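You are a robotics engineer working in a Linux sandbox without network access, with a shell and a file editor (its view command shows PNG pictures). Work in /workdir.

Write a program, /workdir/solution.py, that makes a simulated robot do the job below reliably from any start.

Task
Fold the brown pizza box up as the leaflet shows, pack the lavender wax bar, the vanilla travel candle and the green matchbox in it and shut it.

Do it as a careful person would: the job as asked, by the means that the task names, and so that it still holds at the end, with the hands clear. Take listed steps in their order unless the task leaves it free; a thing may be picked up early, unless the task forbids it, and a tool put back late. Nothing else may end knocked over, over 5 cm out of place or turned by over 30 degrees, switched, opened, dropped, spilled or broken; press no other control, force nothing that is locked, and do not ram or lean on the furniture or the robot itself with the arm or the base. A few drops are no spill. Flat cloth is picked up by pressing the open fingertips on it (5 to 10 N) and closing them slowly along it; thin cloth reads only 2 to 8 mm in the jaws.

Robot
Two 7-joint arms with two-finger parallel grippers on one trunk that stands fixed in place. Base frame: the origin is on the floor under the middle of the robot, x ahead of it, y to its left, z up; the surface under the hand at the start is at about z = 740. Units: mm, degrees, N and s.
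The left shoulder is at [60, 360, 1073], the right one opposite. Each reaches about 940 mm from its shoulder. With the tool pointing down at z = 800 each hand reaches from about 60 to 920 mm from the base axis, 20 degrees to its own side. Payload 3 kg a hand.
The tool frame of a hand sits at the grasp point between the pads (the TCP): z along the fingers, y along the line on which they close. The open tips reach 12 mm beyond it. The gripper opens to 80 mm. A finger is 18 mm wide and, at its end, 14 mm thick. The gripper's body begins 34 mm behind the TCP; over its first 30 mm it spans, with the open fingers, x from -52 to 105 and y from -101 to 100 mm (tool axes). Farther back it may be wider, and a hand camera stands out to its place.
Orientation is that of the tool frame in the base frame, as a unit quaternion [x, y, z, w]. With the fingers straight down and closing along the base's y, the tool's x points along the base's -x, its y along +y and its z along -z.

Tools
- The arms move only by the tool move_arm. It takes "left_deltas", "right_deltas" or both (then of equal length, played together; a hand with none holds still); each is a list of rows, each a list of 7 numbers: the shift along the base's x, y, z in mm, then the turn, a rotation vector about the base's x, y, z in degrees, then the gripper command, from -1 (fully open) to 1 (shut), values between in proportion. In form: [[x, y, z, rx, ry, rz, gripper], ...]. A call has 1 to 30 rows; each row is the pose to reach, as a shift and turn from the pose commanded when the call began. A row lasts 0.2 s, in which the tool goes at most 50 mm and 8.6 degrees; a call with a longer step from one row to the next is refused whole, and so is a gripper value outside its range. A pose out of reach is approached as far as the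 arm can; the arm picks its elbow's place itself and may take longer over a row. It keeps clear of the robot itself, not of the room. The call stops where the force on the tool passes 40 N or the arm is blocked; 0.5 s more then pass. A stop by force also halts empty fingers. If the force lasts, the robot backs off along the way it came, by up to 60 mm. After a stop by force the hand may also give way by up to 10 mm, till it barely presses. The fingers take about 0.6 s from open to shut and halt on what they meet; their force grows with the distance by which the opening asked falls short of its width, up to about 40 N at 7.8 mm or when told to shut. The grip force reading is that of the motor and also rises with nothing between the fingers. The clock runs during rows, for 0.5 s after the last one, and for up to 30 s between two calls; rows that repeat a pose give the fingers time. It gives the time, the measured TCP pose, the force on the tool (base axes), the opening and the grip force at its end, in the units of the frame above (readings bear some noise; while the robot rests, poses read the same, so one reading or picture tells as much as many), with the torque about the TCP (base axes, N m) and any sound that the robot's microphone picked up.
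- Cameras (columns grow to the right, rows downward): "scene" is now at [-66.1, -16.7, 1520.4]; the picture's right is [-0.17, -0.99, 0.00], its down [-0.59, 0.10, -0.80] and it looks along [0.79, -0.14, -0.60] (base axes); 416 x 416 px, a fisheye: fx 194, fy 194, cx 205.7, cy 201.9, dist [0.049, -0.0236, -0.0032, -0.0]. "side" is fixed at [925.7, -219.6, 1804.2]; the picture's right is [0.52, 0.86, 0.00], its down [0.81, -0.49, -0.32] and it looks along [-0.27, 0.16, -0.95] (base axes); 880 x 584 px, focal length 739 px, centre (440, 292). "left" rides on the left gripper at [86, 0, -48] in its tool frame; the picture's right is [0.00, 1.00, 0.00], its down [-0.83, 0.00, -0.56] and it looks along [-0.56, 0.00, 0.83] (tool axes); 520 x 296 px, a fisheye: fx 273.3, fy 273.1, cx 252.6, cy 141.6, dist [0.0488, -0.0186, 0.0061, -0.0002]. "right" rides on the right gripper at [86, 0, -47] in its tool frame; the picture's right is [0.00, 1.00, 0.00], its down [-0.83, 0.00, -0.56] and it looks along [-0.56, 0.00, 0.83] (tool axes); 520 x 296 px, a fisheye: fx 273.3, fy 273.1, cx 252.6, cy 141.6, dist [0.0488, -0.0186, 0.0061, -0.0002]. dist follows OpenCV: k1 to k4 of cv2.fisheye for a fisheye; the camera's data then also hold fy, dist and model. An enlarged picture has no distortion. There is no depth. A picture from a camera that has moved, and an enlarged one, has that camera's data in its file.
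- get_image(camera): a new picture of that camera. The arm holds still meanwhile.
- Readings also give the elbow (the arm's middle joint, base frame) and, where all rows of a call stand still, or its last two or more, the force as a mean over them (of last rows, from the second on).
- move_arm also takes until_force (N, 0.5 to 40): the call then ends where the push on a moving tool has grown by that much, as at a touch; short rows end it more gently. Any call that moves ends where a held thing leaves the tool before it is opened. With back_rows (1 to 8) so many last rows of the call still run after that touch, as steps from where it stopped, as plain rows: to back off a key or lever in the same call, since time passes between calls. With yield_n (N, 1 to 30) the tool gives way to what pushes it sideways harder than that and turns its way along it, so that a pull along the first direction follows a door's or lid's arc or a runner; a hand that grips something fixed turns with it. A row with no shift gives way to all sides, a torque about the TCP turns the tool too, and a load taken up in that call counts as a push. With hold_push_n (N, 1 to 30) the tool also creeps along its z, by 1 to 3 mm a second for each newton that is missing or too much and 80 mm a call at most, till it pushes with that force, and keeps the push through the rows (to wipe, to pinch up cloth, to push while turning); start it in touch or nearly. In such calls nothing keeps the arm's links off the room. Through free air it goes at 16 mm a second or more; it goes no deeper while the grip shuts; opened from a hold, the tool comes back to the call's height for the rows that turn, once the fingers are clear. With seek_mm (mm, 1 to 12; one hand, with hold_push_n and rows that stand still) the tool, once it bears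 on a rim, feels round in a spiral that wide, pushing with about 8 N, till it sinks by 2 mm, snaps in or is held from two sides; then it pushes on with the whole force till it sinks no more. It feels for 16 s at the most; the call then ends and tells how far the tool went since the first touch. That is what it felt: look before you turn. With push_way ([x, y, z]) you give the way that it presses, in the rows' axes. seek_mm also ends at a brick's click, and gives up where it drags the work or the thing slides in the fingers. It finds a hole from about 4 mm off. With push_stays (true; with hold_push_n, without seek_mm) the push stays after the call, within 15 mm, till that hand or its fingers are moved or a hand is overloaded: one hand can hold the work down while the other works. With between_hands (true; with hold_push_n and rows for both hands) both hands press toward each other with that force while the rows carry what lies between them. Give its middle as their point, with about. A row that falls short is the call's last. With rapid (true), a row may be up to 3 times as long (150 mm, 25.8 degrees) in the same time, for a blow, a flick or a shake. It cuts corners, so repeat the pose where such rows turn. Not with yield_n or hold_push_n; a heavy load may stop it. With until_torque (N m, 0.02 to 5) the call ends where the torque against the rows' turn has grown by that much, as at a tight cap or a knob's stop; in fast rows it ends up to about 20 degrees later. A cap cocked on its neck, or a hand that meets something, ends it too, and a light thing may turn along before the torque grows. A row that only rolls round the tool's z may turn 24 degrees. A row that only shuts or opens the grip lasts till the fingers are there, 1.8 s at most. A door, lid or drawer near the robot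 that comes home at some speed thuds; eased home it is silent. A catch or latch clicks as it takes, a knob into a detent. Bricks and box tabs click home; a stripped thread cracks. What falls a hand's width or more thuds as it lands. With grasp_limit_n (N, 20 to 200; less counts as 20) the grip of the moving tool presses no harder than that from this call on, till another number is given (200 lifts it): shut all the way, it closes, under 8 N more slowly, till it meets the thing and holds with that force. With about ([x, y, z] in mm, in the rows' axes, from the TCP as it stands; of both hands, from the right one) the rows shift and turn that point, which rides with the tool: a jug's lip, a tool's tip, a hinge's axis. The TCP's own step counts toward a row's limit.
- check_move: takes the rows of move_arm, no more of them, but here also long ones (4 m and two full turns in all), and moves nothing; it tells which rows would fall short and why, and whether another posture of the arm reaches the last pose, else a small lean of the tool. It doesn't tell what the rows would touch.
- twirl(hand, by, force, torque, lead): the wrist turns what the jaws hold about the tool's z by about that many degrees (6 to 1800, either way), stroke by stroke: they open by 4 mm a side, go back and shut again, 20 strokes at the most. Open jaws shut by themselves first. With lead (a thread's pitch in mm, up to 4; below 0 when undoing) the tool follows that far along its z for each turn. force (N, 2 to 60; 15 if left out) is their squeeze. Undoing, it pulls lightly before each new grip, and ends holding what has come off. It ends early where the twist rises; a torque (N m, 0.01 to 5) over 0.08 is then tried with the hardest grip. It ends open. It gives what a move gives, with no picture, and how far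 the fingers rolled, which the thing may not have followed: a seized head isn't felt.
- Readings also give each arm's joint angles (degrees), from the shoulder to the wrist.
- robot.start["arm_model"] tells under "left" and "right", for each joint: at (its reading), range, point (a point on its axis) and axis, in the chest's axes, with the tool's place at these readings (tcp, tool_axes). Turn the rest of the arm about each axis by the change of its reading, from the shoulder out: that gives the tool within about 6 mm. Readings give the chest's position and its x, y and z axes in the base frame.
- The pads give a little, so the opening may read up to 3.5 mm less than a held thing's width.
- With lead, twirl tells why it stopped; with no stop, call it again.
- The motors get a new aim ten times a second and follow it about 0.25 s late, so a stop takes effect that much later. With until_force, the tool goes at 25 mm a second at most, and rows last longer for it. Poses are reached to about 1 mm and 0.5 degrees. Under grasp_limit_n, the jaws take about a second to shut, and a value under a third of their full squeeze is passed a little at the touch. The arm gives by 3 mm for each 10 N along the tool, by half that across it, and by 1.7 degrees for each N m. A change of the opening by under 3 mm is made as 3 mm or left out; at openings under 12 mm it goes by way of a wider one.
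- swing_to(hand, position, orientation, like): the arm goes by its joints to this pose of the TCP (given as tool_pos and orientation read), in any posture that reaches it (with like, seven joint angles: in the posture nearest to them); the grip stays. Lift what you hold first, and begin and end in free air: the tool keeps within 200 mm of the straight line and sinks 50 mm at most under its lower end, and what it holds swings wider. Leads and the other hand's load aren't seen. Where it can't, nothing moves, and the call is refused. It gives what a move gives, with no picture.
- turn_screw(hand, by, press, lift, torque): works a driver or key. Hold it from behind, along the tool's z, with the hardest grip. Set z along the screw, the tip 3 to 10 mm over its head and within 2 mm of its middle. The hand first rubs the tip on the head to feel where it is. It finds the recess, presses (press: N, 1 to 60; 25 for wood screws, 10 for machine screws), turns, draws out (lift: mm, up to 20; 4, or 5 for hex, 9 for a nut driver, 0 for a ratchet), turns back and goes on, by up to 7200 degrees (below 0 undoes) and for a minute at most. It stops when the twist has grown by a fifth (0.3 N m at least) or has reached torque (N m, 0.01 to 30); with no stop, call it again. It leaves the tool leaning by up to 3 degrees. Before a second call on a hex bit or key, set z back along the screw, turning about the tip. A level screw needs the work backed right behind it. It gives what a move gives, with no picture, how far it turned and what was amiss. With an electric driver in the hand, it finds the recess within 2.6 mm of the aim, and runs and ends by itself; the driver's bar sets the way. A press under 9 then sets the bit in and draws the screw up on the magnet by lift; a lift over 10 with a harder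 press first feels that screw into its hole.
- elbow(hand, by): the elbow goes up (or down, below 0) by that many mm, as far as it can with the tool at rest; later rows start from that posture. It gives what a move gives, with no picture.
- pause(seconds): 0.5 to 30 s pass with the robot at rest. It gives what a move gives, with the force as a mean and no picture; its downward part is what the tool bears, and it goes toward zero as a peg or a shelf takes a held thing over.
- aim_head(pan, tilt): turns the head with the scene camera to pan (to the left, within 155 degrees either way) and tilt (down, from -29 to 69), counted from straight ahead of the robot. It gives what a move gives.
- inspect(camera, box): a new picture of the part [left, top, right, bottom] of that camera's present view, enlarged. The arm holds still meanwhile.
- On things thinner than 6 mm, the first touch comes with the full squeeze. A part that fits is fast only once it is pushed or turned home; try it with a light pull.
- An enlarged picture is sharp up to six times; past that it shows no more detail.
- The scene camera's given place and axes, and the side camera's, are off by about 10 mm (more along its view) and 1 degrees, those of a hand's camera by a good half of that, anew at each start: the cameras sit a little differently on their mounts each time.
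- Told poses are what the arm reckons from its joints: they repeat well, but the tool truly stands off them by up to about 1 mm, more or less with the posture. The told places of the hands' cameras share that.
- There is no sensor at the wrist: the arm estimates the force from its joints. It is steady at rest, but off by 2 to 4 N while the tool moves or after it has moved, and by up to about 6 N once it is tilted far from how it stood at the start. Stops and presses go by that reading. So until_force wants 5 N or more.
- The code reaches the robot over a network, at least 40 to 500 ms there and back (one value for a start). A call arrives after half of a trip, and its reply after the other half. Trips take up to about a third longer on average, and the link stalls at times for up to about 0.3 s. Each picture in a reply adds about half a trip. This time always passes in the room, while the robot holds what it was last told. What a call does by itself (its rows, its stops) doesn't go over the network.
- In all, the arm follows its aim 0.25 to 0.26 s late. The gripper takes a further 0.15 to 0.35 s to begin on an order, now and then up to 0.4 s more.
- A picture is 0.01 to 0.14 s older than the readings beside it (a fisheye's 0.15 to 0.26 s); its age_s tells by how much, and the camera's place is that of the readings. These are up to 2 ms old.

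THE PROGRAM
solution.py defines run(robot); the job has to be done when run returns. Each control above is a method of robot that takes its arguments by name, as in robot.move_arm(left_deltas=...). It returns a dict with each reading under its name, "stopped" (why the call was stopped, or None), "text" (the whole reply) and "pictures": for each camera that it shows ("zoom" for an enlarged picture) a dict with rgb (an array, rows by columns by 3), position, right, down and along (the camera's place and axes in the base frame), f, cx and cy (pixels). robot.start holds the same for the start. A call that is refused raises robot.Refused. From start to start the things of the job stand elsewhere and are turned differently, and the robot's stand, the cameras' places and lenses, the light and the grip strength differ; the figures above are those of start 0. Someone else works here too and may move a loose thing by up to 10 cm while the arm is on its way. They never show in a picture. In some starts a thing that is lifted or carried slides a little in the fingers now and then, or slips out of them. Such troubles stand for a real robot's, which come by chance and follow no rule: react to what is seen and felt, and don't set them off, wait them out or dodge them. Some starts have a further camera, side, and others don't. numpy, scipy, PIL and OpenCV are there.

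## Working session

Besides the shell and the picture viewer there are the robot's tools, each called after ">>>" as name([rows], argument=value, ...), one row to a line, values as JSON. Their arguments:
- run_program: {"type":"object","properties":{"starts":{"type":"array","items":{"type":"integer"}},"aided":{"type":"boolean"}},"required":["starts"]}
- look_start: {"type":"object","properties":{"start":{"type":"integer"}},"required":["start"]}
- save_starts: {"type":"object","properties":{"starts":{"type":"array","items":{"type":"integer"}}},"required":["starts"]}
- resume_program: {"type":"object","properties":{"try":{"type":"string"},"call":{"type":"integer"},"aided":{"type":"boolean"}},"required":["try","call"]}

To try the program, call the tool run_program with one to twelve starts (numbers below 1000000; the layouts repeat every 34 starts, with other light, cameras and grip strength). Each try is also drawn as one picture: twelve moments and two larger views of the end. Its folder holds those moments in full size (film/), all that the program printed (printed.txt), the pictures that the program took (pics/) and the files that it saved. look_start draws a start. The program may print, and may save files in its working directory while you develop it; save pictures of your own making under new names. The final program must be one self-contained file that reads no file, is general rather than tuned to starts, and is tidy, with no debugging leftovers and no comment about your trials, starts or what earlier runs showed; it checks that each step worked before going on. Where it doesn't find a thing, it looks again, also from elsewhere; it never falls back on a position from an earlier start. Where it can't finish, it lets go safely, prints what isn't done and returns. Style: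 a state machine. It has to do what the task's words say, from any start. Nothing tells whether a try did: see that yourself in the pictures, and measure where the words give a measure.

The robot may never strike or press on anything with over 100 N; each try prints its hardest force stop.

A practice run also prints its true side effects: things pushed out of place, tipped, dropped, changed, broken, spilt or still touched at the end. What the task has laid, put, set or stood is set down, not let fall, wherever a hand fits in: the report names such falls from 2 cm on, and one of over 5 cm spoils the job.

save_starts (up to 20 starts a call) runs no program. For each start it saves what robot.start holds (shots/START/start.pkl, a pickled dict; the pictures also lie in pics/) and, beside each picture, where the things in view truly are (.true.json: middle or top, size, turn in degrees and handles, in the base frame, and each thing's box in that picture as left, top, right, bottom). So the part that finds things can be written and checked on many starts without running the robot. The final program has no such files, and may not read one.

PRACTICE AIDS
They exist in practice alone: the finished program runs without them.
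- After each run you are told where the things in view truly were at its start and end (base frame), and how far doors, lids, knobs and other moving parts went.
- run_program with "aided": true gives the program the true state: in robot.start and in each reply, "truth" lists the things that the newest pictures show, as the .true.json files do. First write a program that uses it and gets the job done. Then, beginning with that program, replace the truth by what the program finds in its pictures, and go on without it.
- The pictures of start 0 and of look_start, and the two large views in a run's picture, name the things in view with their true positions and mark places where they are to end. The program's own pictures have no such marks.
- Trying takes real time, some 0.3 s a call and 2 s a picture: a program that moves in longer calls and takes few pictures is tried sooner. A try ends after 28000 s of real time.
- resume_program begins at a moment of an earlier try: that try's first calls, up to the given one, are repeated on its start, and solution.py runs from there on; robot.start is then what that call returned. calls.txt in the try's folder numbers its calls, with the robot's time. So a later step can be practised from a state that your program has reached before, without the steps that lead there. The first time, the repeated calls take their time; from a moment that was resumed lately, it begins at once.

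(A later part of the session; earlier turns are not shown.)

View /workdir/v/a.png

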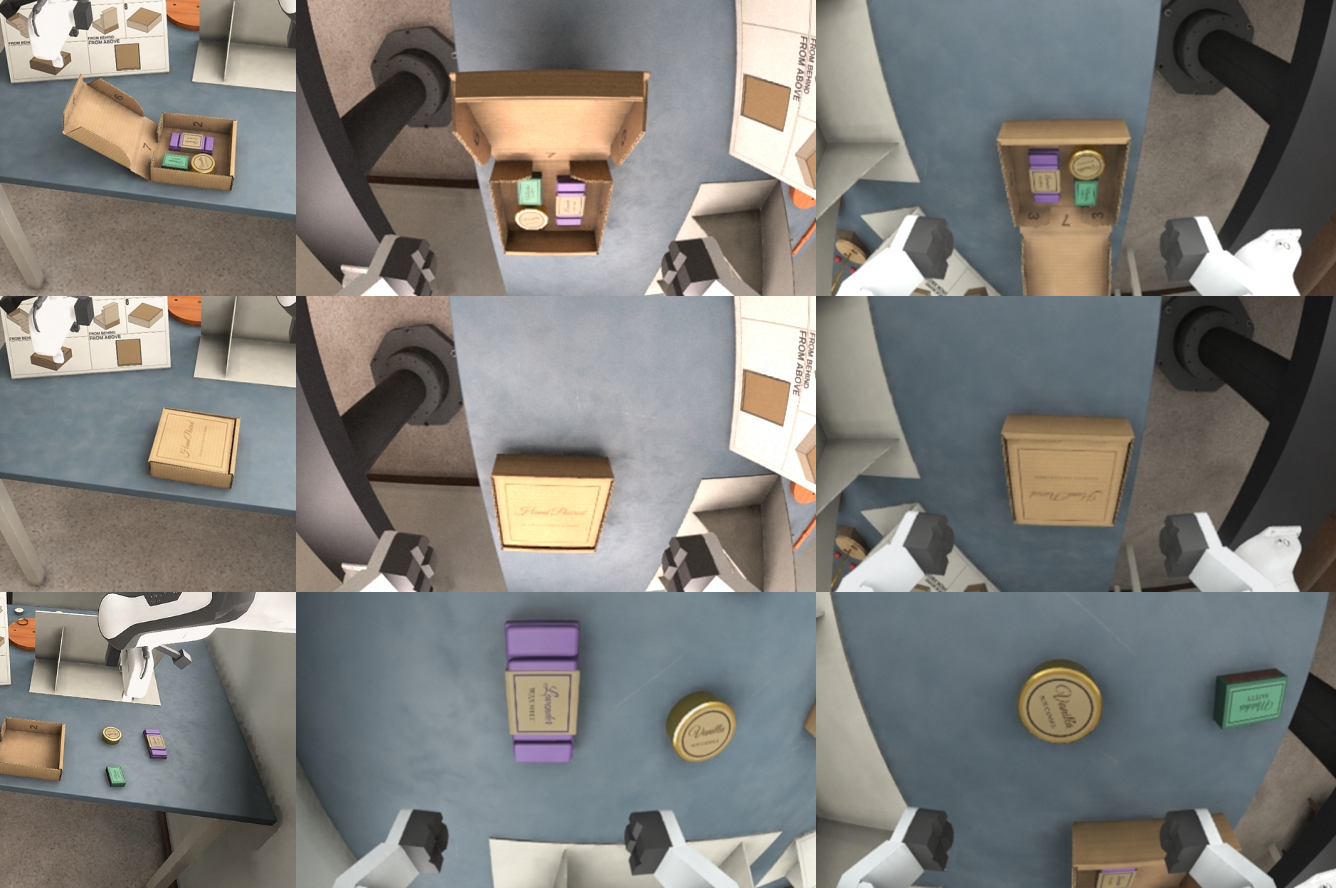

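```bash
cd /workdir && cat build.sh && wc -l src/* && cat src/a_base.py
```

```text
#!/bin/sh
# build.sh stub|log|final ["extra python"]
cd /workdir
case $1 in
 stub) cat src/a_base.py src/c_job.py src/shim_log.py src/shim_stub.py > solution.py;;
 log) cat src/a_base.py src/b_sight.py src/c_job.py src/shim_log.py src/shim_real.py > solution.py;;
 final) cat src/a_base.py src/b_sight.py src/c_job.py > solution.py;;
esac
[ -n "$2" ] && echo "$2" >> solution.py
python3 -m py_compile solution.py
  431 src/a_base.py
  526 src/c_job.py
   57 src/shim_log.py
   53 src/shim_stub.py
 1067 total
"""Folds the flat pizza box up as its leaflet shows, packs three goods in it and shuts it.

The job is a state machine. Each state compares what the cameras last showed with its goal and
either passes on to the next state or makes one more attempt, clears the hands and looks again.

Box frame: the origin is on the table under the middle of the box's floor, u points away from the
robot, v toward the lid and z up. Lengths are in mm, angles in degrees and forces in N.
"""
import enum
from collections import Counter, namedtuple

import cv2
import numpy as np
from scipy.spatial.transform import Rotation

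LEFT, RIGHT = HANDS = ('left', 'right')
NEAR, FAR = -1, 1
OPEN, SHUT = -1.0, 1.0
X, Y, Z = np.eye(3)

TABLE = 740.0    # height of the table top
CARD = 3.0       # thickness of the card
CREASE = 1.4     # height of the flat blank's creases over the table
GIVE = 0.42      # how far a hand gives way for each newton
TIP = 12 * Z     # the middle of the fingertips, in the tool frame
FINGER = (9, 14)  # half of a finger's width, and its thickness


class Snag(Exception):
    """An attempt was cut short; the hands have to be cleared before the next one."""


class Slipped(Snag):
    """What lay between the fingers has left them."""


class GiveUp(Exception):
    """The job cannot be finished."""


# ---------------------------------------------------------------------------- geometry

def vec(*values):
    return np.array(values, float)


def sin(angle):
    return np.sin(np.radians(angle))


def cos(angle):
    return np.cos(np.radians(angle))


def heading(azimuth):
    return vec(cos(azimuth), sin(azimuth), 0)


def spoke(angle):
    """The direction in the box's v-z plane that lies `angle` above +v."""
    return vec(0, cos(angle), sin(angle))


def turn(axis, angle):
    return Rotation.from_rotvec(np.asarray(axis) * np.radians(angle)).as_matrix()


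def between(start, end, count):
    """`count` even steps after `start`, the last of them at `end`."""
    return np.linspace(start, end, count + 1)[1:]


def stance(camera, lean=0, toward=None):
    """Fingers down, the hand's camera toward one azimuth and its body leaning toward another."""
    toward = camera if toward is None else toward
    return turn(heading(toward + 90), lean) @ turn(Z, camera - 180) @ np.diag([-1.0, 1.0, -1.0])


def lowest_point(axes):
    """The lowest point of the shut fingertips, in the tool frame."""
    return TIP - X * FINGER[0] * np.sign(axes[2, 0]) * (abs(axes[2, 0]) > 0.02)


def gap(width):
    """The gripper command for an opening."""
    return 1 - np.clip(width, 0, 80) / 40


class Pose(namedtuple('Pose', 'at axes grip')):
    """A TCP place, the tool's axes and a gripper command (None keeps the present one)."""

    def shifted(self, by):
        return self._replace(at=self.at + by)

    def gripping(self, grip):
        return self._replace(grip=grip)


# ---------------------------------------------------------------------------- the blank

Panel = namedtuple('Panel', 'parent crease out outline')


def side_panels(side):
    """The side wall, its two ears and the lid's wing on the near or the far side."""
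    name, out = ('near', 180) if side == NEAR else ('far', 0)

    def mirrored(*points):
        return [(side * u, v) for u, v in points]

    return {
        f'{name} side': Panel('floor', (side * 81.5, 0), out, mirrored(
            (81.5, -83.3), (129.6, -83.3), (129.6, 83.3), (81.5, 83.3))),
        f'{name} back ear': Panel(f'{name} side', (side * 106, 83.3), 90, mirrored(
            (84.5, 83.3), (127.5, 83.3), (127.5, 119), (118, 138.5), (84.5, 138.5))),
        f'{name} front ear': Panel(f'{name} side', (side * 106, -83.3), 270, mirrored(
            (84.5, -83.3), (127.5, -83.3), (127.5, -123), (118, -142), (84.5, -142))),
        f'{name} wing': Panel('lid', (side * 77, 216), out, mirrored(
            (77, 141.5), (85, 143), (93, 149), (101, 158), (116.5, 185), (116.5, 276), (77, 291))),
    }


def strip(half, start, end, half_at_end=None):
    half_at_end = half if half_at_end is None else half_at_end
    return [(-half, start), (half, start), (half_at_end, end), (-half_at_end, end)]


# Every panel of the flat blank, after its parent: a point on its crease, the azimuth in which it
# lies from there, and its outline.
PANELS = {
    'floor': Panel(None, None, None, strip(81.5, -86.5, 86.5)),
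    'front wall': Panel('floor', (0, -86.5), 270, strip(82.5, -86.5, -134.6)),
    'wall top': Panel('front wall', (0, -134.6), 270, strip(80.5, -134.6, -141.4)),
    'inner wall': Panel('wall top', (0, -141.4), 270, strip(78.5, -141.4, -186.6, 76)),
    'back wall': Panel('floor', (0, 86.5), 90, strip(81.5, 86.5, 134.7)),
    'lid': Panel('back wall', (0, 134.7), 90, strip(77, 134.7, 297.6)),
    'flap': Panel('lid', (0, 297.6), 90, strip(72, 297.6, 338, 60.5)),
    **side_panels(NEAR),
    **side_panels(FAR),
}


def named(side, part):
    return f"{'near' if side == NEAR else 'far'} {part}"


class Box:
    """Where the box lies and how far each panel is folded up from its parent."""

    def __init__(self, x=0.0, y=0.0, yaw=0.0, angles=None):
        self.x, self.y, self.yaw = x, y, yaw
        self.angles = dict(angles or {name: 0.0 for name in PANELS if name != 'floor'})
        self.axes = turn(Z, yaw)
        self.origin = vec(x, y, TABLE)

    def __getitem__(self, panel):
        return self.angles[panel]

    def to_base(self, place):
        return self.origin + np.asarray(place, float) @ self.axes.T

    def to_box(self, place):
        return (np.asarray(place, float) - self.origin) @ self.axes

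    def pose(self, place, axes, grip=SHUT, point=TIP):
        """The pose that puts a point of the tool at a place, with place and axes in the box frame."""
        axes = self.axes @ axes
        return Pose(self.to_base(place) - axes @ point, axes, grip)

    def mounts(self):
        """For each panel, the turn and shift that take its flat outline to the base frame."""
        mounts = {'floor': (self.axes, self.origin + CREASE * Z)}
        for name, angle in self.angles.items():
            panel = PANELS[name]
            axes, origin = mounts[panel.parent]
            fold, crease = turn(heading(panel.out - 90), angle), vec(*panel.crease, 0)
            mounts[name] = axes @ fold, origin + axes @ (crease - fold @ crease)
        return mounts

    def locate(self, panel, u, v, z=0):
        """Where a point of the flat blank is now, in the box frame."""
        axes, origin = self.mounts()[panel]
        return self.to_box(origin + axes @ vec(u, v, z))


Good = namedtuple('Good', 'name length width height spot camera')

# The goods in packing order, each with its place in the box and the way the hand faces there.
GOODS = (Good('lavender wax bar', 100, 44, 18, (30, 10), 270),
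         Good('vanilla travel candle', 54, 54, 21, (-35, -21), 180),
         Good('green matchbox', 56, 37, 17, (-34, 39), 270))


# ---------------------------------------------------------------------------- the arms

class Arms:
    """Moves the hands along poses in the base frame and keeps the newest readings."""

    def __init__(self, robot):
        self.robot = robot
        self.reading = robot.start
        self.clicks = 0
        self.aims = {hand: Pose(*self.place(hand), gap(self.opening(hand))) for hand in HANDS}

    def place(self, hand):
        return (vec(*self.reading[f'{hand}_tool_pos']),
                Rotation.from_quat(self.reading[f'{hand}_orientation']).as_matrix())

    def point(self, hand, point=TIP):
        at, axes = self.place(hand)
        return at + axes @ point

    def force(self, hand):
        return vec(*self.reading[f'{hand}_contact_force'])

    def opening(self, hand):
        return self.reading[f'{hand}_opening']

    def call(self, control, **arguments):
        """Runs a control that gives readings, and raises Snag if it was stopped or fell short."""
        try:
            self.reading = getattr(self.robot, control)(**arguments)
        except self.robot.Refused as refusal:
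            raise Snag(str(refusal)) from refusal
        self.clicks += (self.reading.get('heard') or '').count('click')
        if self.reading['stopped'] or (control == 'move_arm' and 'out of reach' in self.reading['text']):
            self.aims = {hand: Pose(*self.place(hand), self.aims[hand].grip) for hand in HANDS}
            why = (self.reading['stopped'] or 'out of reach').split(' (the readings')[0].split(';')[0]
            raise Slipped(why) if 'left the tool' in why else Snag(why)

    def play(self, rows, **options):
        """Plays one pose a row for each hand in `rows`; the shorter list waits at its end."""
        count = max(map(len, rows.values()))
        for first in range(0, count, 30):
            for hand, poses in rows.items():
                start = self.aims[hand]
                part = [poses[min(i, len(poses) - 1)] for i in range(first, min(first + 30, count))]
                options[f'{hand}_deltas'] = [
                    [*map(float, pose.at - start.at),
                     *map(float, np.degrees(Rotation.from_matrix(pose.axes @ start.axes.T).as_rotvec())),
                     float(pose.grip)] for pose in part]
                self.aims[hand] = part[-1]
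            self.call('move_arm', **options)

    def line(self, hand, poses, step, swing):
        """Rows that lead straight from pose to pose, by at most `step` mm and `swing` degrees."""
        start, rows = self.aims[hand], []
        for pose in poses:
            grip = start.grip if pose.grip is None else pose.grip
            shift = pose.at - start.at
            twist = Rotation.from_matrix(pose.axes @ start.axes.T).as_rotvec()
            count = max(np.linalg.norm(shift) / step, np.degrees(np.linalg.norm(twist)) / swing, 1)
            rows += [Pose(start.at + shift * t, Rotation.from_rotvec(twist * t).as_matrix() @ start.axes, grip)
                     for t in between(0, 1, int(np.ceil(count)))]
            start = rows[-1]
        return rows

    def go(self, step=40, swing=8, grasp_limit_n=None, **paths):
        """Leads each hand given as a keyword through a pose or a list of poses."""
        rows = {hand: self.line(hand, [path] if isinstance(path, Pose) else path, step, swing)
                for hand, path in paths.items()}
        self.play(rows, **({'grasp_limit_n': grasp_limit_n} if grasp_limit_n else {}))

    def move(self, hand, *poses, **options):
        self.go(**{hand: list(poses)}, **options)

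    def shift(self, hand, by, **options):
        self.move(hand, self.aims[hand].shifted(by), **options)

    def grip(self, hand, grip, **options):
        self.move(hand, self.aims[hand].gripping(grip), **options)

    def settle(self):
        """With both hands free, takes over the measured place of one that isn't where it is thought to be."""
        for hand, aim in self.aims.items():
            if np.linalg.norm(self.place(hand)[0] - aim.at) > 2.5:
                self.aims[hand] = Pose(*self.place(hand), aim.grip)

    def wait(self, seconds):
        self.call('pause', seconds=seconds)

    def raise_elbow(self, hand):
        """An elbow swings outward near the other arm; this brings it back over the table."""
        self.call('elbow', hand=hand, by=300)

    def spread_right_elbow(self):
        """Lowers the right elbow outward, which turns that forearm away from the left wrist."""
        before = self.reading['right_elbow'][1]
        if before > -310:
            self.call('elbow', hand=RIGHT, by=-30)
            if self.reading['right_elbow'][1] > before:
                self.raise_elbow(RIGHT)


class Holder:
    """The right hand's shut fingers pressing the blank on the table against the left hand's push."""

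    PRESS = 22

    def __init__(self, arms, box, v, lean):
        self.arms = arms
        axes = stance(270, lean)

        def at(z):
            return box.pose((0, v, z), axes, point=lowest_point(axes))

        arms.move(RIGHT, at(130))
        arms.spread_right_elbow()
        arms.move(RIGHT, at(70), at(CARD + 3))
        arms.move(RIGHT, at(CARD - 12 * GIVE), step=2)
        for _ in range(2):
            arms.play({RIGHT: self.rows(vec(0, 0, 0), 2)})

    def rows(self, push, count):
        """Rows that keep up the press and balance a push felt by the other hand."""
        change = (self.arms.force(RIGHT) - vec(-push[0], -push[1], self.PRESS)) * GIVE * 0.8
        return [self.arms.aims[RIGHT].shifted(change * t) for t in between(0, 1, count)]


class Lever:
    """An outer face of one hand's shut fingers, working on the free edge of a level panel.

    Places are (outward, up) from the panel's crease and tell where the face's lower edge is.
    """

    def __init__(self, arms, box, hand, axes, crease, out, width, holder=None):
        self.arms, self.hand, self.width, self.holder = arms, hand, width, holder
        self.axes = box.axes @ axes
        self.out = box.axes @ heading(out)
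        self.crease = box.to_base((*crease, CREASE))
        self.point = lowest_point(axes)
        inward = -self.out @ self.axes[:, :2]
        face = np.argmax(np.abs(inward))
        self.point[face] = FINGER[face] * np.sign(inward[face])

    def pose(self, place, offset=0):
        at = self.crease + self.out * place[0] + Z * place[1] + offset
        return Pose(at - self.axes @ self.point, self.axes, SHUT)

    def place(self):
        at = self.arms.point(self.hand, self.point) - self.crease
        return vec(at @ self.out, at[2])

    def push(self):
        return self.arms.force(self.hand) @ self.out

    def corner(self, angle, reach=None):
        """A point on the panel's outer face, by default at its free edge."""
        reach = self.width if reach is None else reach
        return reach * vec(cos(angle), sin(angle)) + CARD / 2 * vec(sin(angle), -cos(angle))

    def force_for(self, push):
        """A force with the given outward part whose line runs through the holder, so nothing spins."""
        if not self.holder:
            return push * self.out
        apart = (self.arms.point(self.hand, self.point) - self.arms.point(RIGHT)) * vec(1, 1, 0)
        aside = apart - self.out * (apart @ self.out)
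        return push * (self.out + aside / max(apart @ self.out, 1.4 * np.linalg.norm(aside)))

    def stroke(self, poses, push):
        rows = {RIGHT: self.holder.rows(self.force_for(push), len(poses))} if self.holder else {}
        self.arms.play({**rows, self.hand: poses})

    def feel_table(self):
        """Touches the flat panel from above; gives the table's place under it as this arm reckons."""
        inside = self.width - 20
        self.arms.move(self.hand, self.pose((inside, 60)), self.pose((inside, 6)))
        self.arms.move(self.hand, self.pose((inside, -1)), step=1)
        level = self.place()[1] - CARD
        self.arms.move(self.hand, self.pose((inside, 6)), self.pose((self.width + 7, 6)), step=8)
        return level

    def pry(self, start, top, level, push):
        """Presses on the panel's edge with the fingertips at `level`, takes it up by friction from
        `start` to `top` degrees and lets it back."""
        home = vec(self.corner(start)[0] + 2, level)
        offset = vec(0, 0, 0)

        def lack(wanted):
            return (self.arms.force(self.hand) - self.force_for(wanted)) * GIVE * 0.8 * vec(1, 1, 0)

        def along(angle, extra):
            return self.pose(home + self.corner(angle) - self.corner(start), offset + extra)

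        self.arms.move(self.hand, self.pose(home + vec(4, 0)), step=3)
        for _ in range(10):
            felt = self.push()
            if felt > push - 1:
                break
            wanted = min(push, felt + 7) if felt >= 2.5 else 0
            change = lack(wanted) if wanted else -3 * self.out
            change[2] = np.clip(0.7 * (level + 0.5 - self.place()[1]), -1, 1)
            self.stroke([along(start, change / 2), along(start, change)], wanted or 2)
            offset += change
        else:
            raise Snag('the edge was not felt')
        stops = np.linspace(start, top, int((top - start) / 16) + 2)
        for last, angle in zip(stops, stops[1:]):
            change = np.clip(lack(push), -2, 2)
            self.stroke([along(last + (angle - last) * t, change * t) for t in between(0, 1, 4)], push)
            offset += change
        here, clear = along(top, 0), self.pose(home + vec(10, 8))
        self.stroke([here.shifted((clear.at - here.at) * t) for t in between(0, 1, 8)], 0)

    def bend(self, start, top, overlap, seconds):
        """Pushes a raised panel from `start` over to `top` degrees and holds it there.

        The card springs back to about 0.6 of that angle.
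        """
        def contact(angle):
            if angle < 90:
                return self.corner(angle) - vec(0, overlap)
            return self.corner(angle, self.width - overlap)

        def load(angle):
            moment = min(8 * max(angle - start, 0), 230 + 0.4 * angle)
            return moment / (self.width - overlap) * vec(sin(angle), -cos(angle))

        outside = contact(start) + vec(6, 0)
        self.arms.move(self.hand, self.pose((outside[0] + 2, 70)))
        self.arms.move(self.hand, self.pose(outside), step=10)
        error = vec(0, 0)
        stops = np.linspace(start, top, int((top - start) / 20) + 2)
        for last, angle in zip(stops, stops[1:]):
            self.stroke([self.pose(contact(a) - GIVE * load(a) + error) for a in between(last, angle, 4)],
                        load(angle)[0])
            error += 0.7 * (contact(angle) - self.place())
        self.arms.wait(seconds)
        rest, extra = 0.6 * (top - 15) - 10, error - GIVE * load(top)
        self.stroke([self.pose(contact(a) + extra * (a - rest) / (top - rest))
                     for a in between(top, rest, 9)], 0)
```

```bash
cd /workdir && cat src/c_job.py
```

```text
# ---------------------------------------------------------------------------- the job

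class State(enum.Enum):
    """The states in their order; the value says what is not done while a state lasts."""
    SURVEY = 'finding the flat box'
    PLACE = 'bringing the flat box to the table\'s edge'
    CALIBRATE = 'lining the cameras up'
    RAISE_SIDES = 'raising the sides'
    BEND_SIDES = 'standing the sides up'
    EARS = 'folding the ears in'
    RAISE_FRONT = 'raising the front wall'
    LOCK_FRONT = 'locking the inner wall'
    SHIFT = 'bringing the lid within reach'
    WINGS = 'folding the lid\'s wings up'
    FLAP = 'folding the lid\'s flap up'
    BACK_WALL = 'folding the back wall up'
    PACK = 'packing the goods'
    SHUT_LID = 'shutting the lid'
    DONE = 'nothing'


class Job:
    """One method for each state: it returns True once its goal is seen to be met, and otherwise
    makes one attempt at the first thing that is missing."""

    def __init__(self, robot):
        self.arms = Arms(robot)
        self.sight = Sight(robot, self.arms)
        self.box = None
        self.attempts = Counter()
        self.room_to_open = 30

    def step(self, state):
        """Runs a state once and gives the state that follows."""
        self.room_to_open = {State.LOCK_FRONT: 45, State.PACK: 10}.get(state, 30)
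        try:
            if getattr(self, state.name.lower())():
                return list(State)[list(State).index(state) + 1]
        except Snag as snag:
            print(f'{state.value}: {snag}')
        self.clear_hands()
        if self.box:
            self.box = self.sight.follow(self.box)
        return state

    def attempt(self, what, limit=5):
        """Counts an attempt, and tells how many came before it."""
        self.attempts[what] += 1
        if self.attempts[what] > limit:
            raise GiveUp(f'could not {what}')
        return self.attempts[what] - 1

    # ------------------------------------------------------------------------ common moves

    def outlook(self, hand):
        """Where a hand waits, with its camera on the box."""
        x, y = (self.box.x, self.box.y) if self.box else (600, 20)
        if hand == LEFT:
            return Pose(vec(x, y + 250, TABLE + 280), stance(90), OPEN)
        return Pose(vec(x, y - 190, TABLE + 280), stance(270), OPEN)

    def clear_hands(self):
        """Lets go, backs both hands off and takes them to their outlooks."""
        arms = self.arms
        for _ in range(5):
            try:
                busy = [hand for hand in HANDS if arms.aims[hand].at[2] < TABLE + 220 or arms.opening(hand) < 75]
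                holding = {hand: arms.aims[hand].gripping(gap(arms.opening(hand) + self.room_to_open))
                           for hand in busy if arms.opening(hand) > 1.2 and arms.aims[hand].grip > gap(arms.opening(hand) - 1)}
                if holding:
                    arms.go(**holding)
                if arms.reading['right_elbow'][1] < -420:
                    arms.raise_elbow(RIGHT)
                if busy:
                    arms.go(**{hand: self.way_out(arms.aims[hand]) for hand in busy})
                for hand in busy:
                    arms.raise_elbow(hand)
                arms.go(grasp_limit_n=200, **{hand: [self.outlook(hand)] * 3 for hand in HANDS})
                return arms.settle()
            except Snag as snag:
                print(f'clearing the hands: {snag}')
        raise GiveUp('could not clear the hands')

    @staticmethod
    def way_out(aim):
        """Poses that back a hand off along its fingers, gently at first, and then lift it."""
        poses = [aim.shifted(-back * aim.axes[:, 2]) for back in (3, 6, 10, 20, 40)]
        return poses + [poses[-1].shifted(max(TABLE + 230 - poses[-1].at[2], 0) * Z)]

    def pinch_side(self, hand, side, v, lean, height=26, splay=0):
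        """Takes a standing side wall by its faces and holds it `splay` degrees outward."""
        axes = turn(Y, side * splay) @ stance(90 if hand == LEFT else 270, lean)
        u = side * (81.5 + height * np.tan(np.radians(splay)))
        self.arms.move(hand, self.box.pose((u + side * 6, v, 130), axes, gap(40)),
                       self.box.pose((u + side * 6, v, 70), axes, gap(40)),
                       self.box.pose((u, v, height), axes, gap(40)))
        self.arms.grip(hand, SHUT)
        if not 1.2 < self.arms.opening(hand) < 8:
            raise Snag('the side wall is not in the fingers')

    def release_side(self, hand):
        self.arms.grip(hand, gap(32))
        self.arms.shift(hand, 60 * Z)

    def slide_tray(self, behind_edge, y, slack=1):
        """Tells whether the tray stands square at a place, and otherwise slides it there."""
        box, goal = self.box, Box(self.sight.table_edge + behind_edge, y)
        miss = goal.origin - box.origin
        if abs(miss[0]) < 6 * slack and abs(miss[1]) < 10 * slack and abs(box.yaw) < 3 + slack:
            return True
        self.attempt('slide the tray along', 12)
        self.pinch_side(LEFT, NEAR, 20, 10)
        self.sight.expect_move(goal)
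        self.arms.move(LEFT, goal.pose((-81.5, 20, 27), stance(90, 10)), step=15, swing=2)
        self.release_side(LEFT)
        return False

    def left_lever(self, panel, along, axes, holder_at, holder_lean):
        """Presses the blank down with the right hand and brings the left over a side, wing or flap."""
        box, (_, crease, out, outline) = self.box, PANELS[panel]
        width = max(vec(*corner, 0) @ heading(out) for corner in outline) - vec(*crease, 0) @ heading(out)
        crease = (along, crease[1]) if out == 90 else (crease[0], along)
        over = vec(*crease, 100) + (width + 10) * heading(out)
        self.arms.move(LEFT, box.pose((over[0], max(over[1] + 40, holder_at + 200), 110), axes))
        self.arms.raise_elbow(LEFT)
        holder = Holder(self.arms, box, holder_at, holder_lean)
        self.arms.move(LEFT, box.pose(over + 40 * Y, axes))
        return Lever(self.arms, box, LEFT, axes, crease, out, width, holder)

    def leave_lever(self):
        arms = self.arms
        arms.shift(LEFT, 60 * Z)
        arms.shift(LEFT, vec(0, 120, 40))
        arms.shift(RIGHT, 10 * Z, step=3)

    def raise_panel(self, panel, lever, push):
        """Pries a flat panel up far enough for the fingers to get behind it."""
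        edge = lever.crease + lever.out * lever.width
        if self.sight.table_edge - edge[0] > 7:
            lever.arms.move(LEFT, lever.pose((lever.width + 7, 50)), lever.pose((lever.width + 7, -2)))
            lever.pry(0, 57, -10, push - 5)
            return
        level = lever.feel_table()
        if self.box[panel] < 5:
            lever.pry(0, 31, level, push)
        lever.pry(8, 57, level + 1.2, push - 5)

    # ------------------------------------------------------------------------ the states

    def survey(self):
        if self.box:
            return True
        self.attempt('find the flat box', 3)
        self.clear_hands()
        self.box = self.sight.find_blank()
        return False

    def place(self):
        """Drags the blank square to the table's edge, with its near side overhanging."""
        box, arms = self.box, self.arms
        goal = Box(self.sight.table_edge + 85, 135)
        miss = goal.origin - box.origin
        if abs(miss[0]) < 10 and abs(miss[1]) < 15 and abs(box.yaw) < 2.5:
            return True
        self.attempt('drag the flat box into place', 7)

        def poses(t, z):
            there = Box(*(box.origin + miss * t)[:2], box.yaw * (1 - t))
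            return {hand: there.pose((0, v, z), axes, point=lowest_point(axes))
                    for hand, v, axes in ((LEFT, 210, stance(90, 10)), (RIGHT, -112, stance(270, 15)))}

        def go(steps, **options):
            arms.go(**{hand: [step[hand] for step in steps] for hand in HANDS}, **options)

        pressed = CARD - 4 * GIVE
        go([poses(0, 60), poses(0, CARD + 4)])
        go([poses(0, pressed)], step=1.5)
        count = int((np.linalg.norm(miss) + 2 * abs(box.yaw)) / 4) + 1
        self.sight.expect_move(goal)
        go([poses(t, pressed) for t in between(0, 1.08, count)])
        return False

    def calibrate(self):
        """Looks at the flat blank with the hands turned, which shows how each camera sits."""
        if self.sight.calibrated:
            return True
        self.attempt('line the cameras up', 3)
        for turned, back in ((180, -90), (0, 90)):
            self.arms.go(**{hand: [Pose(self.outlook(hand).at + back * X, stance(turned), OPEN)] * 3
                            for hand in HANDS})
            self.sight.keep_hand_views()
            self.arms.go(**{hand: [self.outlook(hand)] * 3 for hand in HANDS})
        self.box = self.sight.calibrate(self.box)
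        return True

    def raise_sides(self):
        for side, v, lean in ((NEAR, 44, 23), (FAR, 28, 15)):
            panel = named(side, 'side')
            if self.box[panel] < 17:
                self.attempt(f'raise the {panel}')
                self.sight.expect({panel: 26})
                self.raise_panel(panel, self.left_lever(panel, v, stance(90, lean), -v, 24), 13)
                self.leave_lever()
                return False
        return True

    def bend_sides(self):
        for side, top in ((FAR, 140), (NEAR, 130)):
            panel = named(side, 'side')
            if self.box[panel] < 66:
                self.attempt(f'stand the {panel} up')
                self.sight.expect({panel: 0.59 * top})
                self.left_lever(panel, -30, stance(90, 15), -168, 15).bend(self.box[panel], top, 10, 10)
                self.leave_lever()
                return False
        return True

    def ears(self):
        for end, part in ((1, 'back ear'), (-1, 'front ear')):
            for side in (NEAR, FAR):
                panel = named(side, part)
                if self.box[panel] < 74:
                    self.fold_ear(panel, side, end)
                    return False
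        return True

    def fold_ear(self, panel, side, end):
        """One hand holds the side wall; the other sweeps the ear round, well past square."""
        box, arms = self.box, self.arms
        sweeper, holder, top = (LEFT, RIGHT, 156) if end > 0 else (RIGHT, LEFT, 150)
        self.attempt(f'fold the {panel} in')
        self.sight.expect({panel: 0.58 * top})
        axes = stance(180 - 90 * end, 10)

        def behind(angle, clearance=0, z=30):
            along, outward = vec(-side * sin(angle), end * cos(angle), 0), vec(side * cos(angle), end * sin(angle), 0)
            depth = np.abs(outward @ axes[:, :2]) @ FINGER + CARD / 2 + clearance
            return box.pose(vec(side * 86, end * 84.3, z) + 37 * along + depth * outward, axes)

        start = max(box[panel] - 15, 0)
        arms.move(sweeper, box.pose((side * 100, end * 170, 130), axes))
        self.pinch_side(holder, side, -end * 50, 15, splay=0 if arms.clicks else 7)
        arms.move(sweeper, behind(start, 14, 90), behind(start, 14))
        arms.move(sweeper, *map(behind, np.linspace(start, top, 16)))
        arms.wait(6)
        arms.move(sweeper, *map(behind, between(top, 70, 7)), behind(70, 0, 90))
        self.release_side(holder)

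    def raise_front(self):
        if self.box.locate('inner wall', 0, -186.6)[2] > 14:
            return True
        self.attempt('raise the front wall')
        self.sight.expect({'front wall': 10, 'wall top': 2, 'inner wall': 1})
        self.pinch_side(LEFT, NEAR, 61, 25, height=33)
        lever = Lever(self.arms, self.box, RIGHT, stance(180), (-45, -86.5), 270, 103.1)
        lever.pry(0, 42, lever.feel_table(), 9)
        return False

    def lock_front(self):
        """Rolls the front wall up and the inner wall over the ears, and clicks its tabs home."""
        box, arms = self.box, self.arms
        if arms.clicks and box['front wall'] > 80 and box['wall top'] + box['inner wall'] > 165:
            return True
        self.attempt('lock the inner wall', 4)
        self.sight.expect({'front wall': 89, 'wall top': 87, 'inner wall': 92, 'near side': 89, 'far side': 89,
                           'near front ear': 90, 'far front ear': 90})
        arms.clicks = 0

        def jaws(middle, z, width):
            return box.pose((0, middle, z), stance(180), gap(width))

        def leading(out, up):
            """The jaws wide open, with the leading finger's outer face at a place from the crease."""
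            return jaws(-86.5 - out - 13 - 25, up + CREASE, 50)

        def on_inner_wall(angle, reach, crease):
            return (-crease - reach * sin(angle) + 1.5 * cos(angle), 48 + reach * cos(angle) + 1.5 * sin(angle))

        def insist(*poses, **options):
            """The rolled wall slips between the jaws as it folds; that is no reason to stop."""
            for _ in range(3):
                try:
                    return arms.move(RIGHT, *poses, **options)
                except Slipped:
                    poses = poses[-1:]

        self.pinch_side(LEFT, NEAR, 61, 25, height=33)
        folded = box['wall top'] + box['inner wall']
        if folded < 35:
            arms.move(RIGHT, leading(112, 100), leading(112, 6), leading(108, 6))
            reaches = [(a, np.interp(a, (6, 40, 105), (100, 88, 84))) for a in between(6, 105, 18)]
            arms.move(RIGHT, *[leading(reach * cos(a), reach * sin(a)) for a, reach in reaches])
        else:
            places = [Box(angles={**box.angles, 'front wall': a}).locate('inner wall', 0, -180, -CARD / 2)
                      for a in np.linspace(box['front wall'] - 15, 88, 12)]
            poses = [leading(-86.5 - v, z - CREASE) for _, v, z in places]
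            arms.move(RIGHT, poses[0].shifted(40 * Z), *poses)
        overs = [a for a in range(36, 91, 6) if a > min(folded, 84)]
        insist(*[leading(*on_inner_wall(a, np.interp(a, (30, 78, 90), (43, 50, 45)), 3)) for a in overs])
        sag = 2
        for angle, outer in ((105, 10), (115, 8), (125, 6), (135, 4), (150, 2.5)):
            out, up = on_inner_wall(angle, np.interp(angle, (105, 150), (29, 34)), 6.8)
            insist(jaws(-86.5 - (out + outer) / 2, up + CREASE - sag, outer - out), step=2)
            sag = np.clip(GIVE * arms.force(RIGHT)[2], 0, 7)

        def height():
            return box.to_box(arms.point(RIGHT))[2]

        # The tabs scrape over the floor, so the walls are squeezed together a little at a time.
        for _ in range(7):
            middle, z = -88 + max(arms.opening(RIGHT) - 6, 10) / 2, height()
            insist(*[jaws(middle, z + rise, 0) for rise in np.linspace(0, 4, 8)])
            if arms.opening(RIGHT) < 7:
                raise Snag('the rolled wall is not in the fingers')
            if arms.opening(RIGHT) < 11.5:
                break
            width = arms.opening(RIGHT) + 5
            insist(jaws(-88.5 + width / 2, height(), width))
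            insist(jaws(-88.5 + width / 2, max(height() - 6, 11), width), step=2)
        insist(jaws(-82.8, height(), 18))
        insist(jaws(-82.8, 11, 18), step=3)
        insist(jaws(-82.8, 11, 0), grasp_limit_n=20)
        for z in (5, 0, -4, -7):
            insist(jaws(-82.8, z, 0), step=1)
            if arms.clicks > 1 or arms.force(RIGHT)[2] > 30:
                break
        insist(arms.aims[RIGHT].gripping(gap(12)))
        insist(jaws(-82.8, -6, 12), step=1)
        insist(jaws(-82.8, 12, 15), step=3)
        insist(jaws(-82.8, 12, 15 if arms.clicks else 60), jaws(-82.8, 12, 24 if arms.clicks else 60))
        arms.shift(RIGHT, 80 * Z)
        self.release_side(LEFT)
        return False

    def shift(self):
        """Slides the tray until the lid is in both hands' reach and only its near wing overhangs."""
        return self.slide_tray(102, 15)

    def wings(self):
        for side, v in ((NEAR, 266), (FAR, 262)):
            panel = named(side, 'wing')
            if self.box[panel] < 88:
                if not self.slide_tray(102, 15, 3):
                    return False
                self.attempt(f'fold the {panel} up', 7)
                lever = self.left_lever(panel, v, stance(90, 21), 164, 12)
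                if self.box[panel] < 17:
                    self.sight.expect({panel: 27})
                    self.raise_panel(panel, lever, 14)
                else:
                    self.sight.expect({panel: 96})
                    lever.bend(self.box[panel], 160, 9, 7)
                self.leave_lever()
                return False
        return True

    def flap(self):
        """The flap is left short of square: its spring against the front wall holds the lid shut."""
        if self.box['flap'] > 55:
            return True
        if not self.slide_tray(102, 15, 4):
            return False
        self.attempt('fold the flap up', 7)
        if self.box['flap'] < 17:
            self.sight.expect({'flap': 28})
            self.raise_panel('flap', self.left_lever('flap', 0, stance(180, 15), 166, 12), 13)
        else:
            self.sight.expect({'flap': 64})
            self.left_lever('flap', 0, stance(90, 8), 166, 12).bend(self.box['flap'], 105, 9, 8)
        self.leave_lever()
        return False

    def back_wall(self):
        """Swings the lid up by its flap, kept straight so that the back wall's crease does the bending."""
        box, arms = self.box, self.arms
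        if box['back wall'] > 25:
            return True
        if not self.slide_tray(112, 50, 1.5):
            return False
        for side in (NEAR, FAR):
            ear = named(side, 'back ear')
            if box[ear] < 84 and self.attempts[f'fold the {ear} in'] < 3:
                self.fold_ear(ear, side, 1)  # an ear that stands out would jam the wall
                return False
        self.attempt('fold the back wall up', 3)
        self.sight.expect({'back wall': 38, 'lid': 0, 'flap': 62})

        def on_flap(wall, lid, flap, pull, depth=18, grip=SHUT):
            """The left hand on the flap's near end, slanted away from the right wrist."""
            slope = wall + lid + flap
            place = vec(-45, 86.5, CREASE) + 48.2 * spoke(wall) + (162.9 + pull) * spoke(wall + lid) + depth * spoke(slope)
            return box.pose(place, turn(X, slope - 90) @ stance(180, 20, 0), grip)

        start = vec(box['back wall'], box['lid'], box['flap'] + 3, 0)
        rise, end = box['back wall'] + 0.77 * box['lid'], vec(50, 0, 62, 3)
        self.pinch_side(RIGHT, NEAR, -32, 36, height=38)
        arms.spread_right_elbow()
        arms.shift(RIGHT, -20 * GIVE * Z, step=2)
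        arms.move(LEFT, on_flap(*start, 90, gap(40)), on_flap(*start, grip=gap(40)))
        arms.grip(LEFT, SHUT)
        if not 1.2 < arms.opening(LEFT) < 8:
            raise Snag('the flap is not in the fingers')
        marks = [start, *np.array([(max(rise, 4), 0, 62, 8), (max(rise, 14), 0, 48, 10), (max(rise, 38), 0, 46, 10),
                                   (65, 0, 45, 6), (88, 0, 44, 4)])]
        for a, b in zip(marks, marks[1:]):
            arms.move(LEFT, *[on_flap(*mark) for mark in between(a, b, 7)])
        arms.wait(8)
        arms.move(LEFT, *[on_flap(*mark) for mark in between(marks[-1], end, 10)])
        arms.grip(LEFT, gap(40))
        arms.move(LEFT, on_flap(*end, 90, gap(40)))
        arms.shift(RIGHT, 20 * GIVE * Z, step=3)
        self.release_side(RIGHT)
        return False

    def pack(self):
        for good in GOODS:
            place, azimuth = self.sight.find_good(good, self.box)
            if np.abs(self.box.to_box(place)[:2]).max() > 75:
                self.attempt(f'pack the {good.name}')
                self.carry(good, place, azimuth)
                return False
        return True

    def carry(self, good, place, azimuth):
        box, arms = self.box, self.arms
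        wide = gap(good.width + 24)

        def over(z, grip=wide):
            axes = stance(270 if good.length == good.width else 180 + azimuth % 180)
            return Pose(vec(*place[:2], TABLE + z) - axes @ TIP, axes, grip)

        def in_box(z, grip=SHUT):
            return box.pose((*good.spot, z), stance(good.camera), grip)

        for _ in range(3):
            arms.move(RIGHT, over(110), over(110), over(110))
            aimed_at = place
            place, azimuth = self.sight.close_look(good, place)
            if np.linalg.norm(place - aimed_at) < 15:
                break
        arms.move(RIGHT, over(45), over(7))
        arms.grip(RIGHT, SHUT, grasp_limit_n=20)
        if abs(arms.opening(RIGHT) - good.width) > 5:
            raise Snag(f'the {good.name} is not in the fingers')
        arms.move(RIGHT, over(68, SHUT), in_box(68))
        arms.move(RIGHT, in_box(18))
        arms.move(RIGHT, in_box(9.5), step=2)
        arms.grip(RIGHT, gap(good.width + 8))
        arms.shift(RIGHT, 110 * Z)

    def shut_lid(self):
        """Swings the lid over, tucks its flap behind the front wall and presses the lid level."""
        box, arms = self.box, self.arms
        if box['back wall'] > 80 and box['back wall'] + box['lid'] > 175:
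            return True
        self.attempt('shut the lid', 4)
        self.sight.expect({'back wall': 89, 'lid': 91, 'flap': 89})

        def lid_crease(wall):
            return vec(0, 86.5, CREASE) + 48.2 * spoke(wall)

        def behind_lid(wall, lid, clearance=0):
            slope = wall + lid
            place = lid_crease(wall) + 164.4 * spoke(slope) + 1.5 * spoke(slope - 90) - 16 * spoke(max(slope, 45))
            return box.pose(place + 25 * X + clearance, stance(90, 45), point=TIP - FINGER[0] * X)

        def on_flap(rise, flap, clearance=0):
            """The right fingers on the flap's outer face, with the lid `rise` degrees above level."""
            slope = 180 - rise
            place = lid_crease(89) + 162.9 * spoke(slope) + 20 * spoke(slope + flap) + 1.5 * spoke(slope + flap - 90)
            return box.pose(place - 25 * X + clearance, stance(270, np.interp(rise, (10, 36), (35, 22))),
                            point=TIP - FINGER[0] * X)

        def astride(rise, clearance=0):
            """The open left hand, with one finger behind the back wall and the other on the lid."""
            lean = rise + 8.5
            return box.pose(vec(30, 88.5, 38) + 40 * spoke(180 - lean) + clearance, stance(180, lean, 90), OPEN)

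        def on_front(v, z):
            return box.pose((0, v, z), stance(270, 40))

        start = vec(box['back wall'] - 4, box['lid'])
        arms.go(right=[on_front(-110, 100), on_front(-86, 56)],
                left=[behind_lid(*start, vec(0, 70, 110)), behind_lid(*start, 50 * Y)])
        arms.move(RIGHT, on_front(-86, 43), step=1.5)
        arms.move(LEFT, behind_lid(*start), step=10)
        marks = [start, *(vec(wall, max(lid, start[1])) for wall, lid in ((55, 5), (85, 12), (90, 25), (90, 40), (90, 51)))]
        arms.move(LEFT, *[behind_lid(*angles) for a, b in zip(marks, marks[1:]) for angles in between(a, b, 5)])

        arms.shift(RIGHT, 12 * Z, step=3)
        arms.move(RIGHT, on_front(-136, 73), on_front(-146, 173).shifted(box.axes @ (-25 * X)),
                  on_flap(39, 62, 20 * spoke(120)), on_flap(39, 62, 4 * spoke(120)))
        arms.move(RIGHT, on_flap(36, 66), step=4)
        arms.move(LEFT, behind_lid(90, 51, 25 * spoke(50)), box.pose((30, 110, 178), stance(90, 45)),
                  astride(38, vec(0, 45, 70)))
        arms.move(LEFT, astride(38, vec(0, 10, 10)))
        arms.move(LEFT, astride(36), step=3)

        marks = np.array([(36, 66), (29, 80), (23, 96), (18, 108), (13, 108), (9.5, 104)])
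        for a, b in zip(marks, marks[1:]):
            arms.go(right=[on_flap(*angles) for angles in between(a, b, 4)],
                    left=[astride(rise - 1) for rise, _ in between(a, b, 4)])
        arms.move(RIGHT, on_flap(9.5, 104, 14 * spoke(165)), step=3)
        arms.move(LEFT, astride(1), swing=1.5)
        arms.wait(10)
        arms.move(LEFT, astride(6), swing=2)
        arms.move(LEFT, astride(6, vec(0, 10, 5)), step=2)
        arms.go(right=on_flap(9.5, 104, vec(0, -70, 100)), left=astride(10, vec(0, 60, 120)))
        return False


def run(robot):
    job, state = Job(robot), State.SURVEY
    try:
        while state is not State.DONE:
            state = job.step(state)
        print('The box is folded, packed and shut.')
    except GiveUp as reason:
        states = list(State)
        print(f'Stopped: {reason}. Not done:', ', '.join(s.value for s in states[states.index(state):-1]))
        try:
            job.clear_hands()
        except GiveUp:
            pass
```

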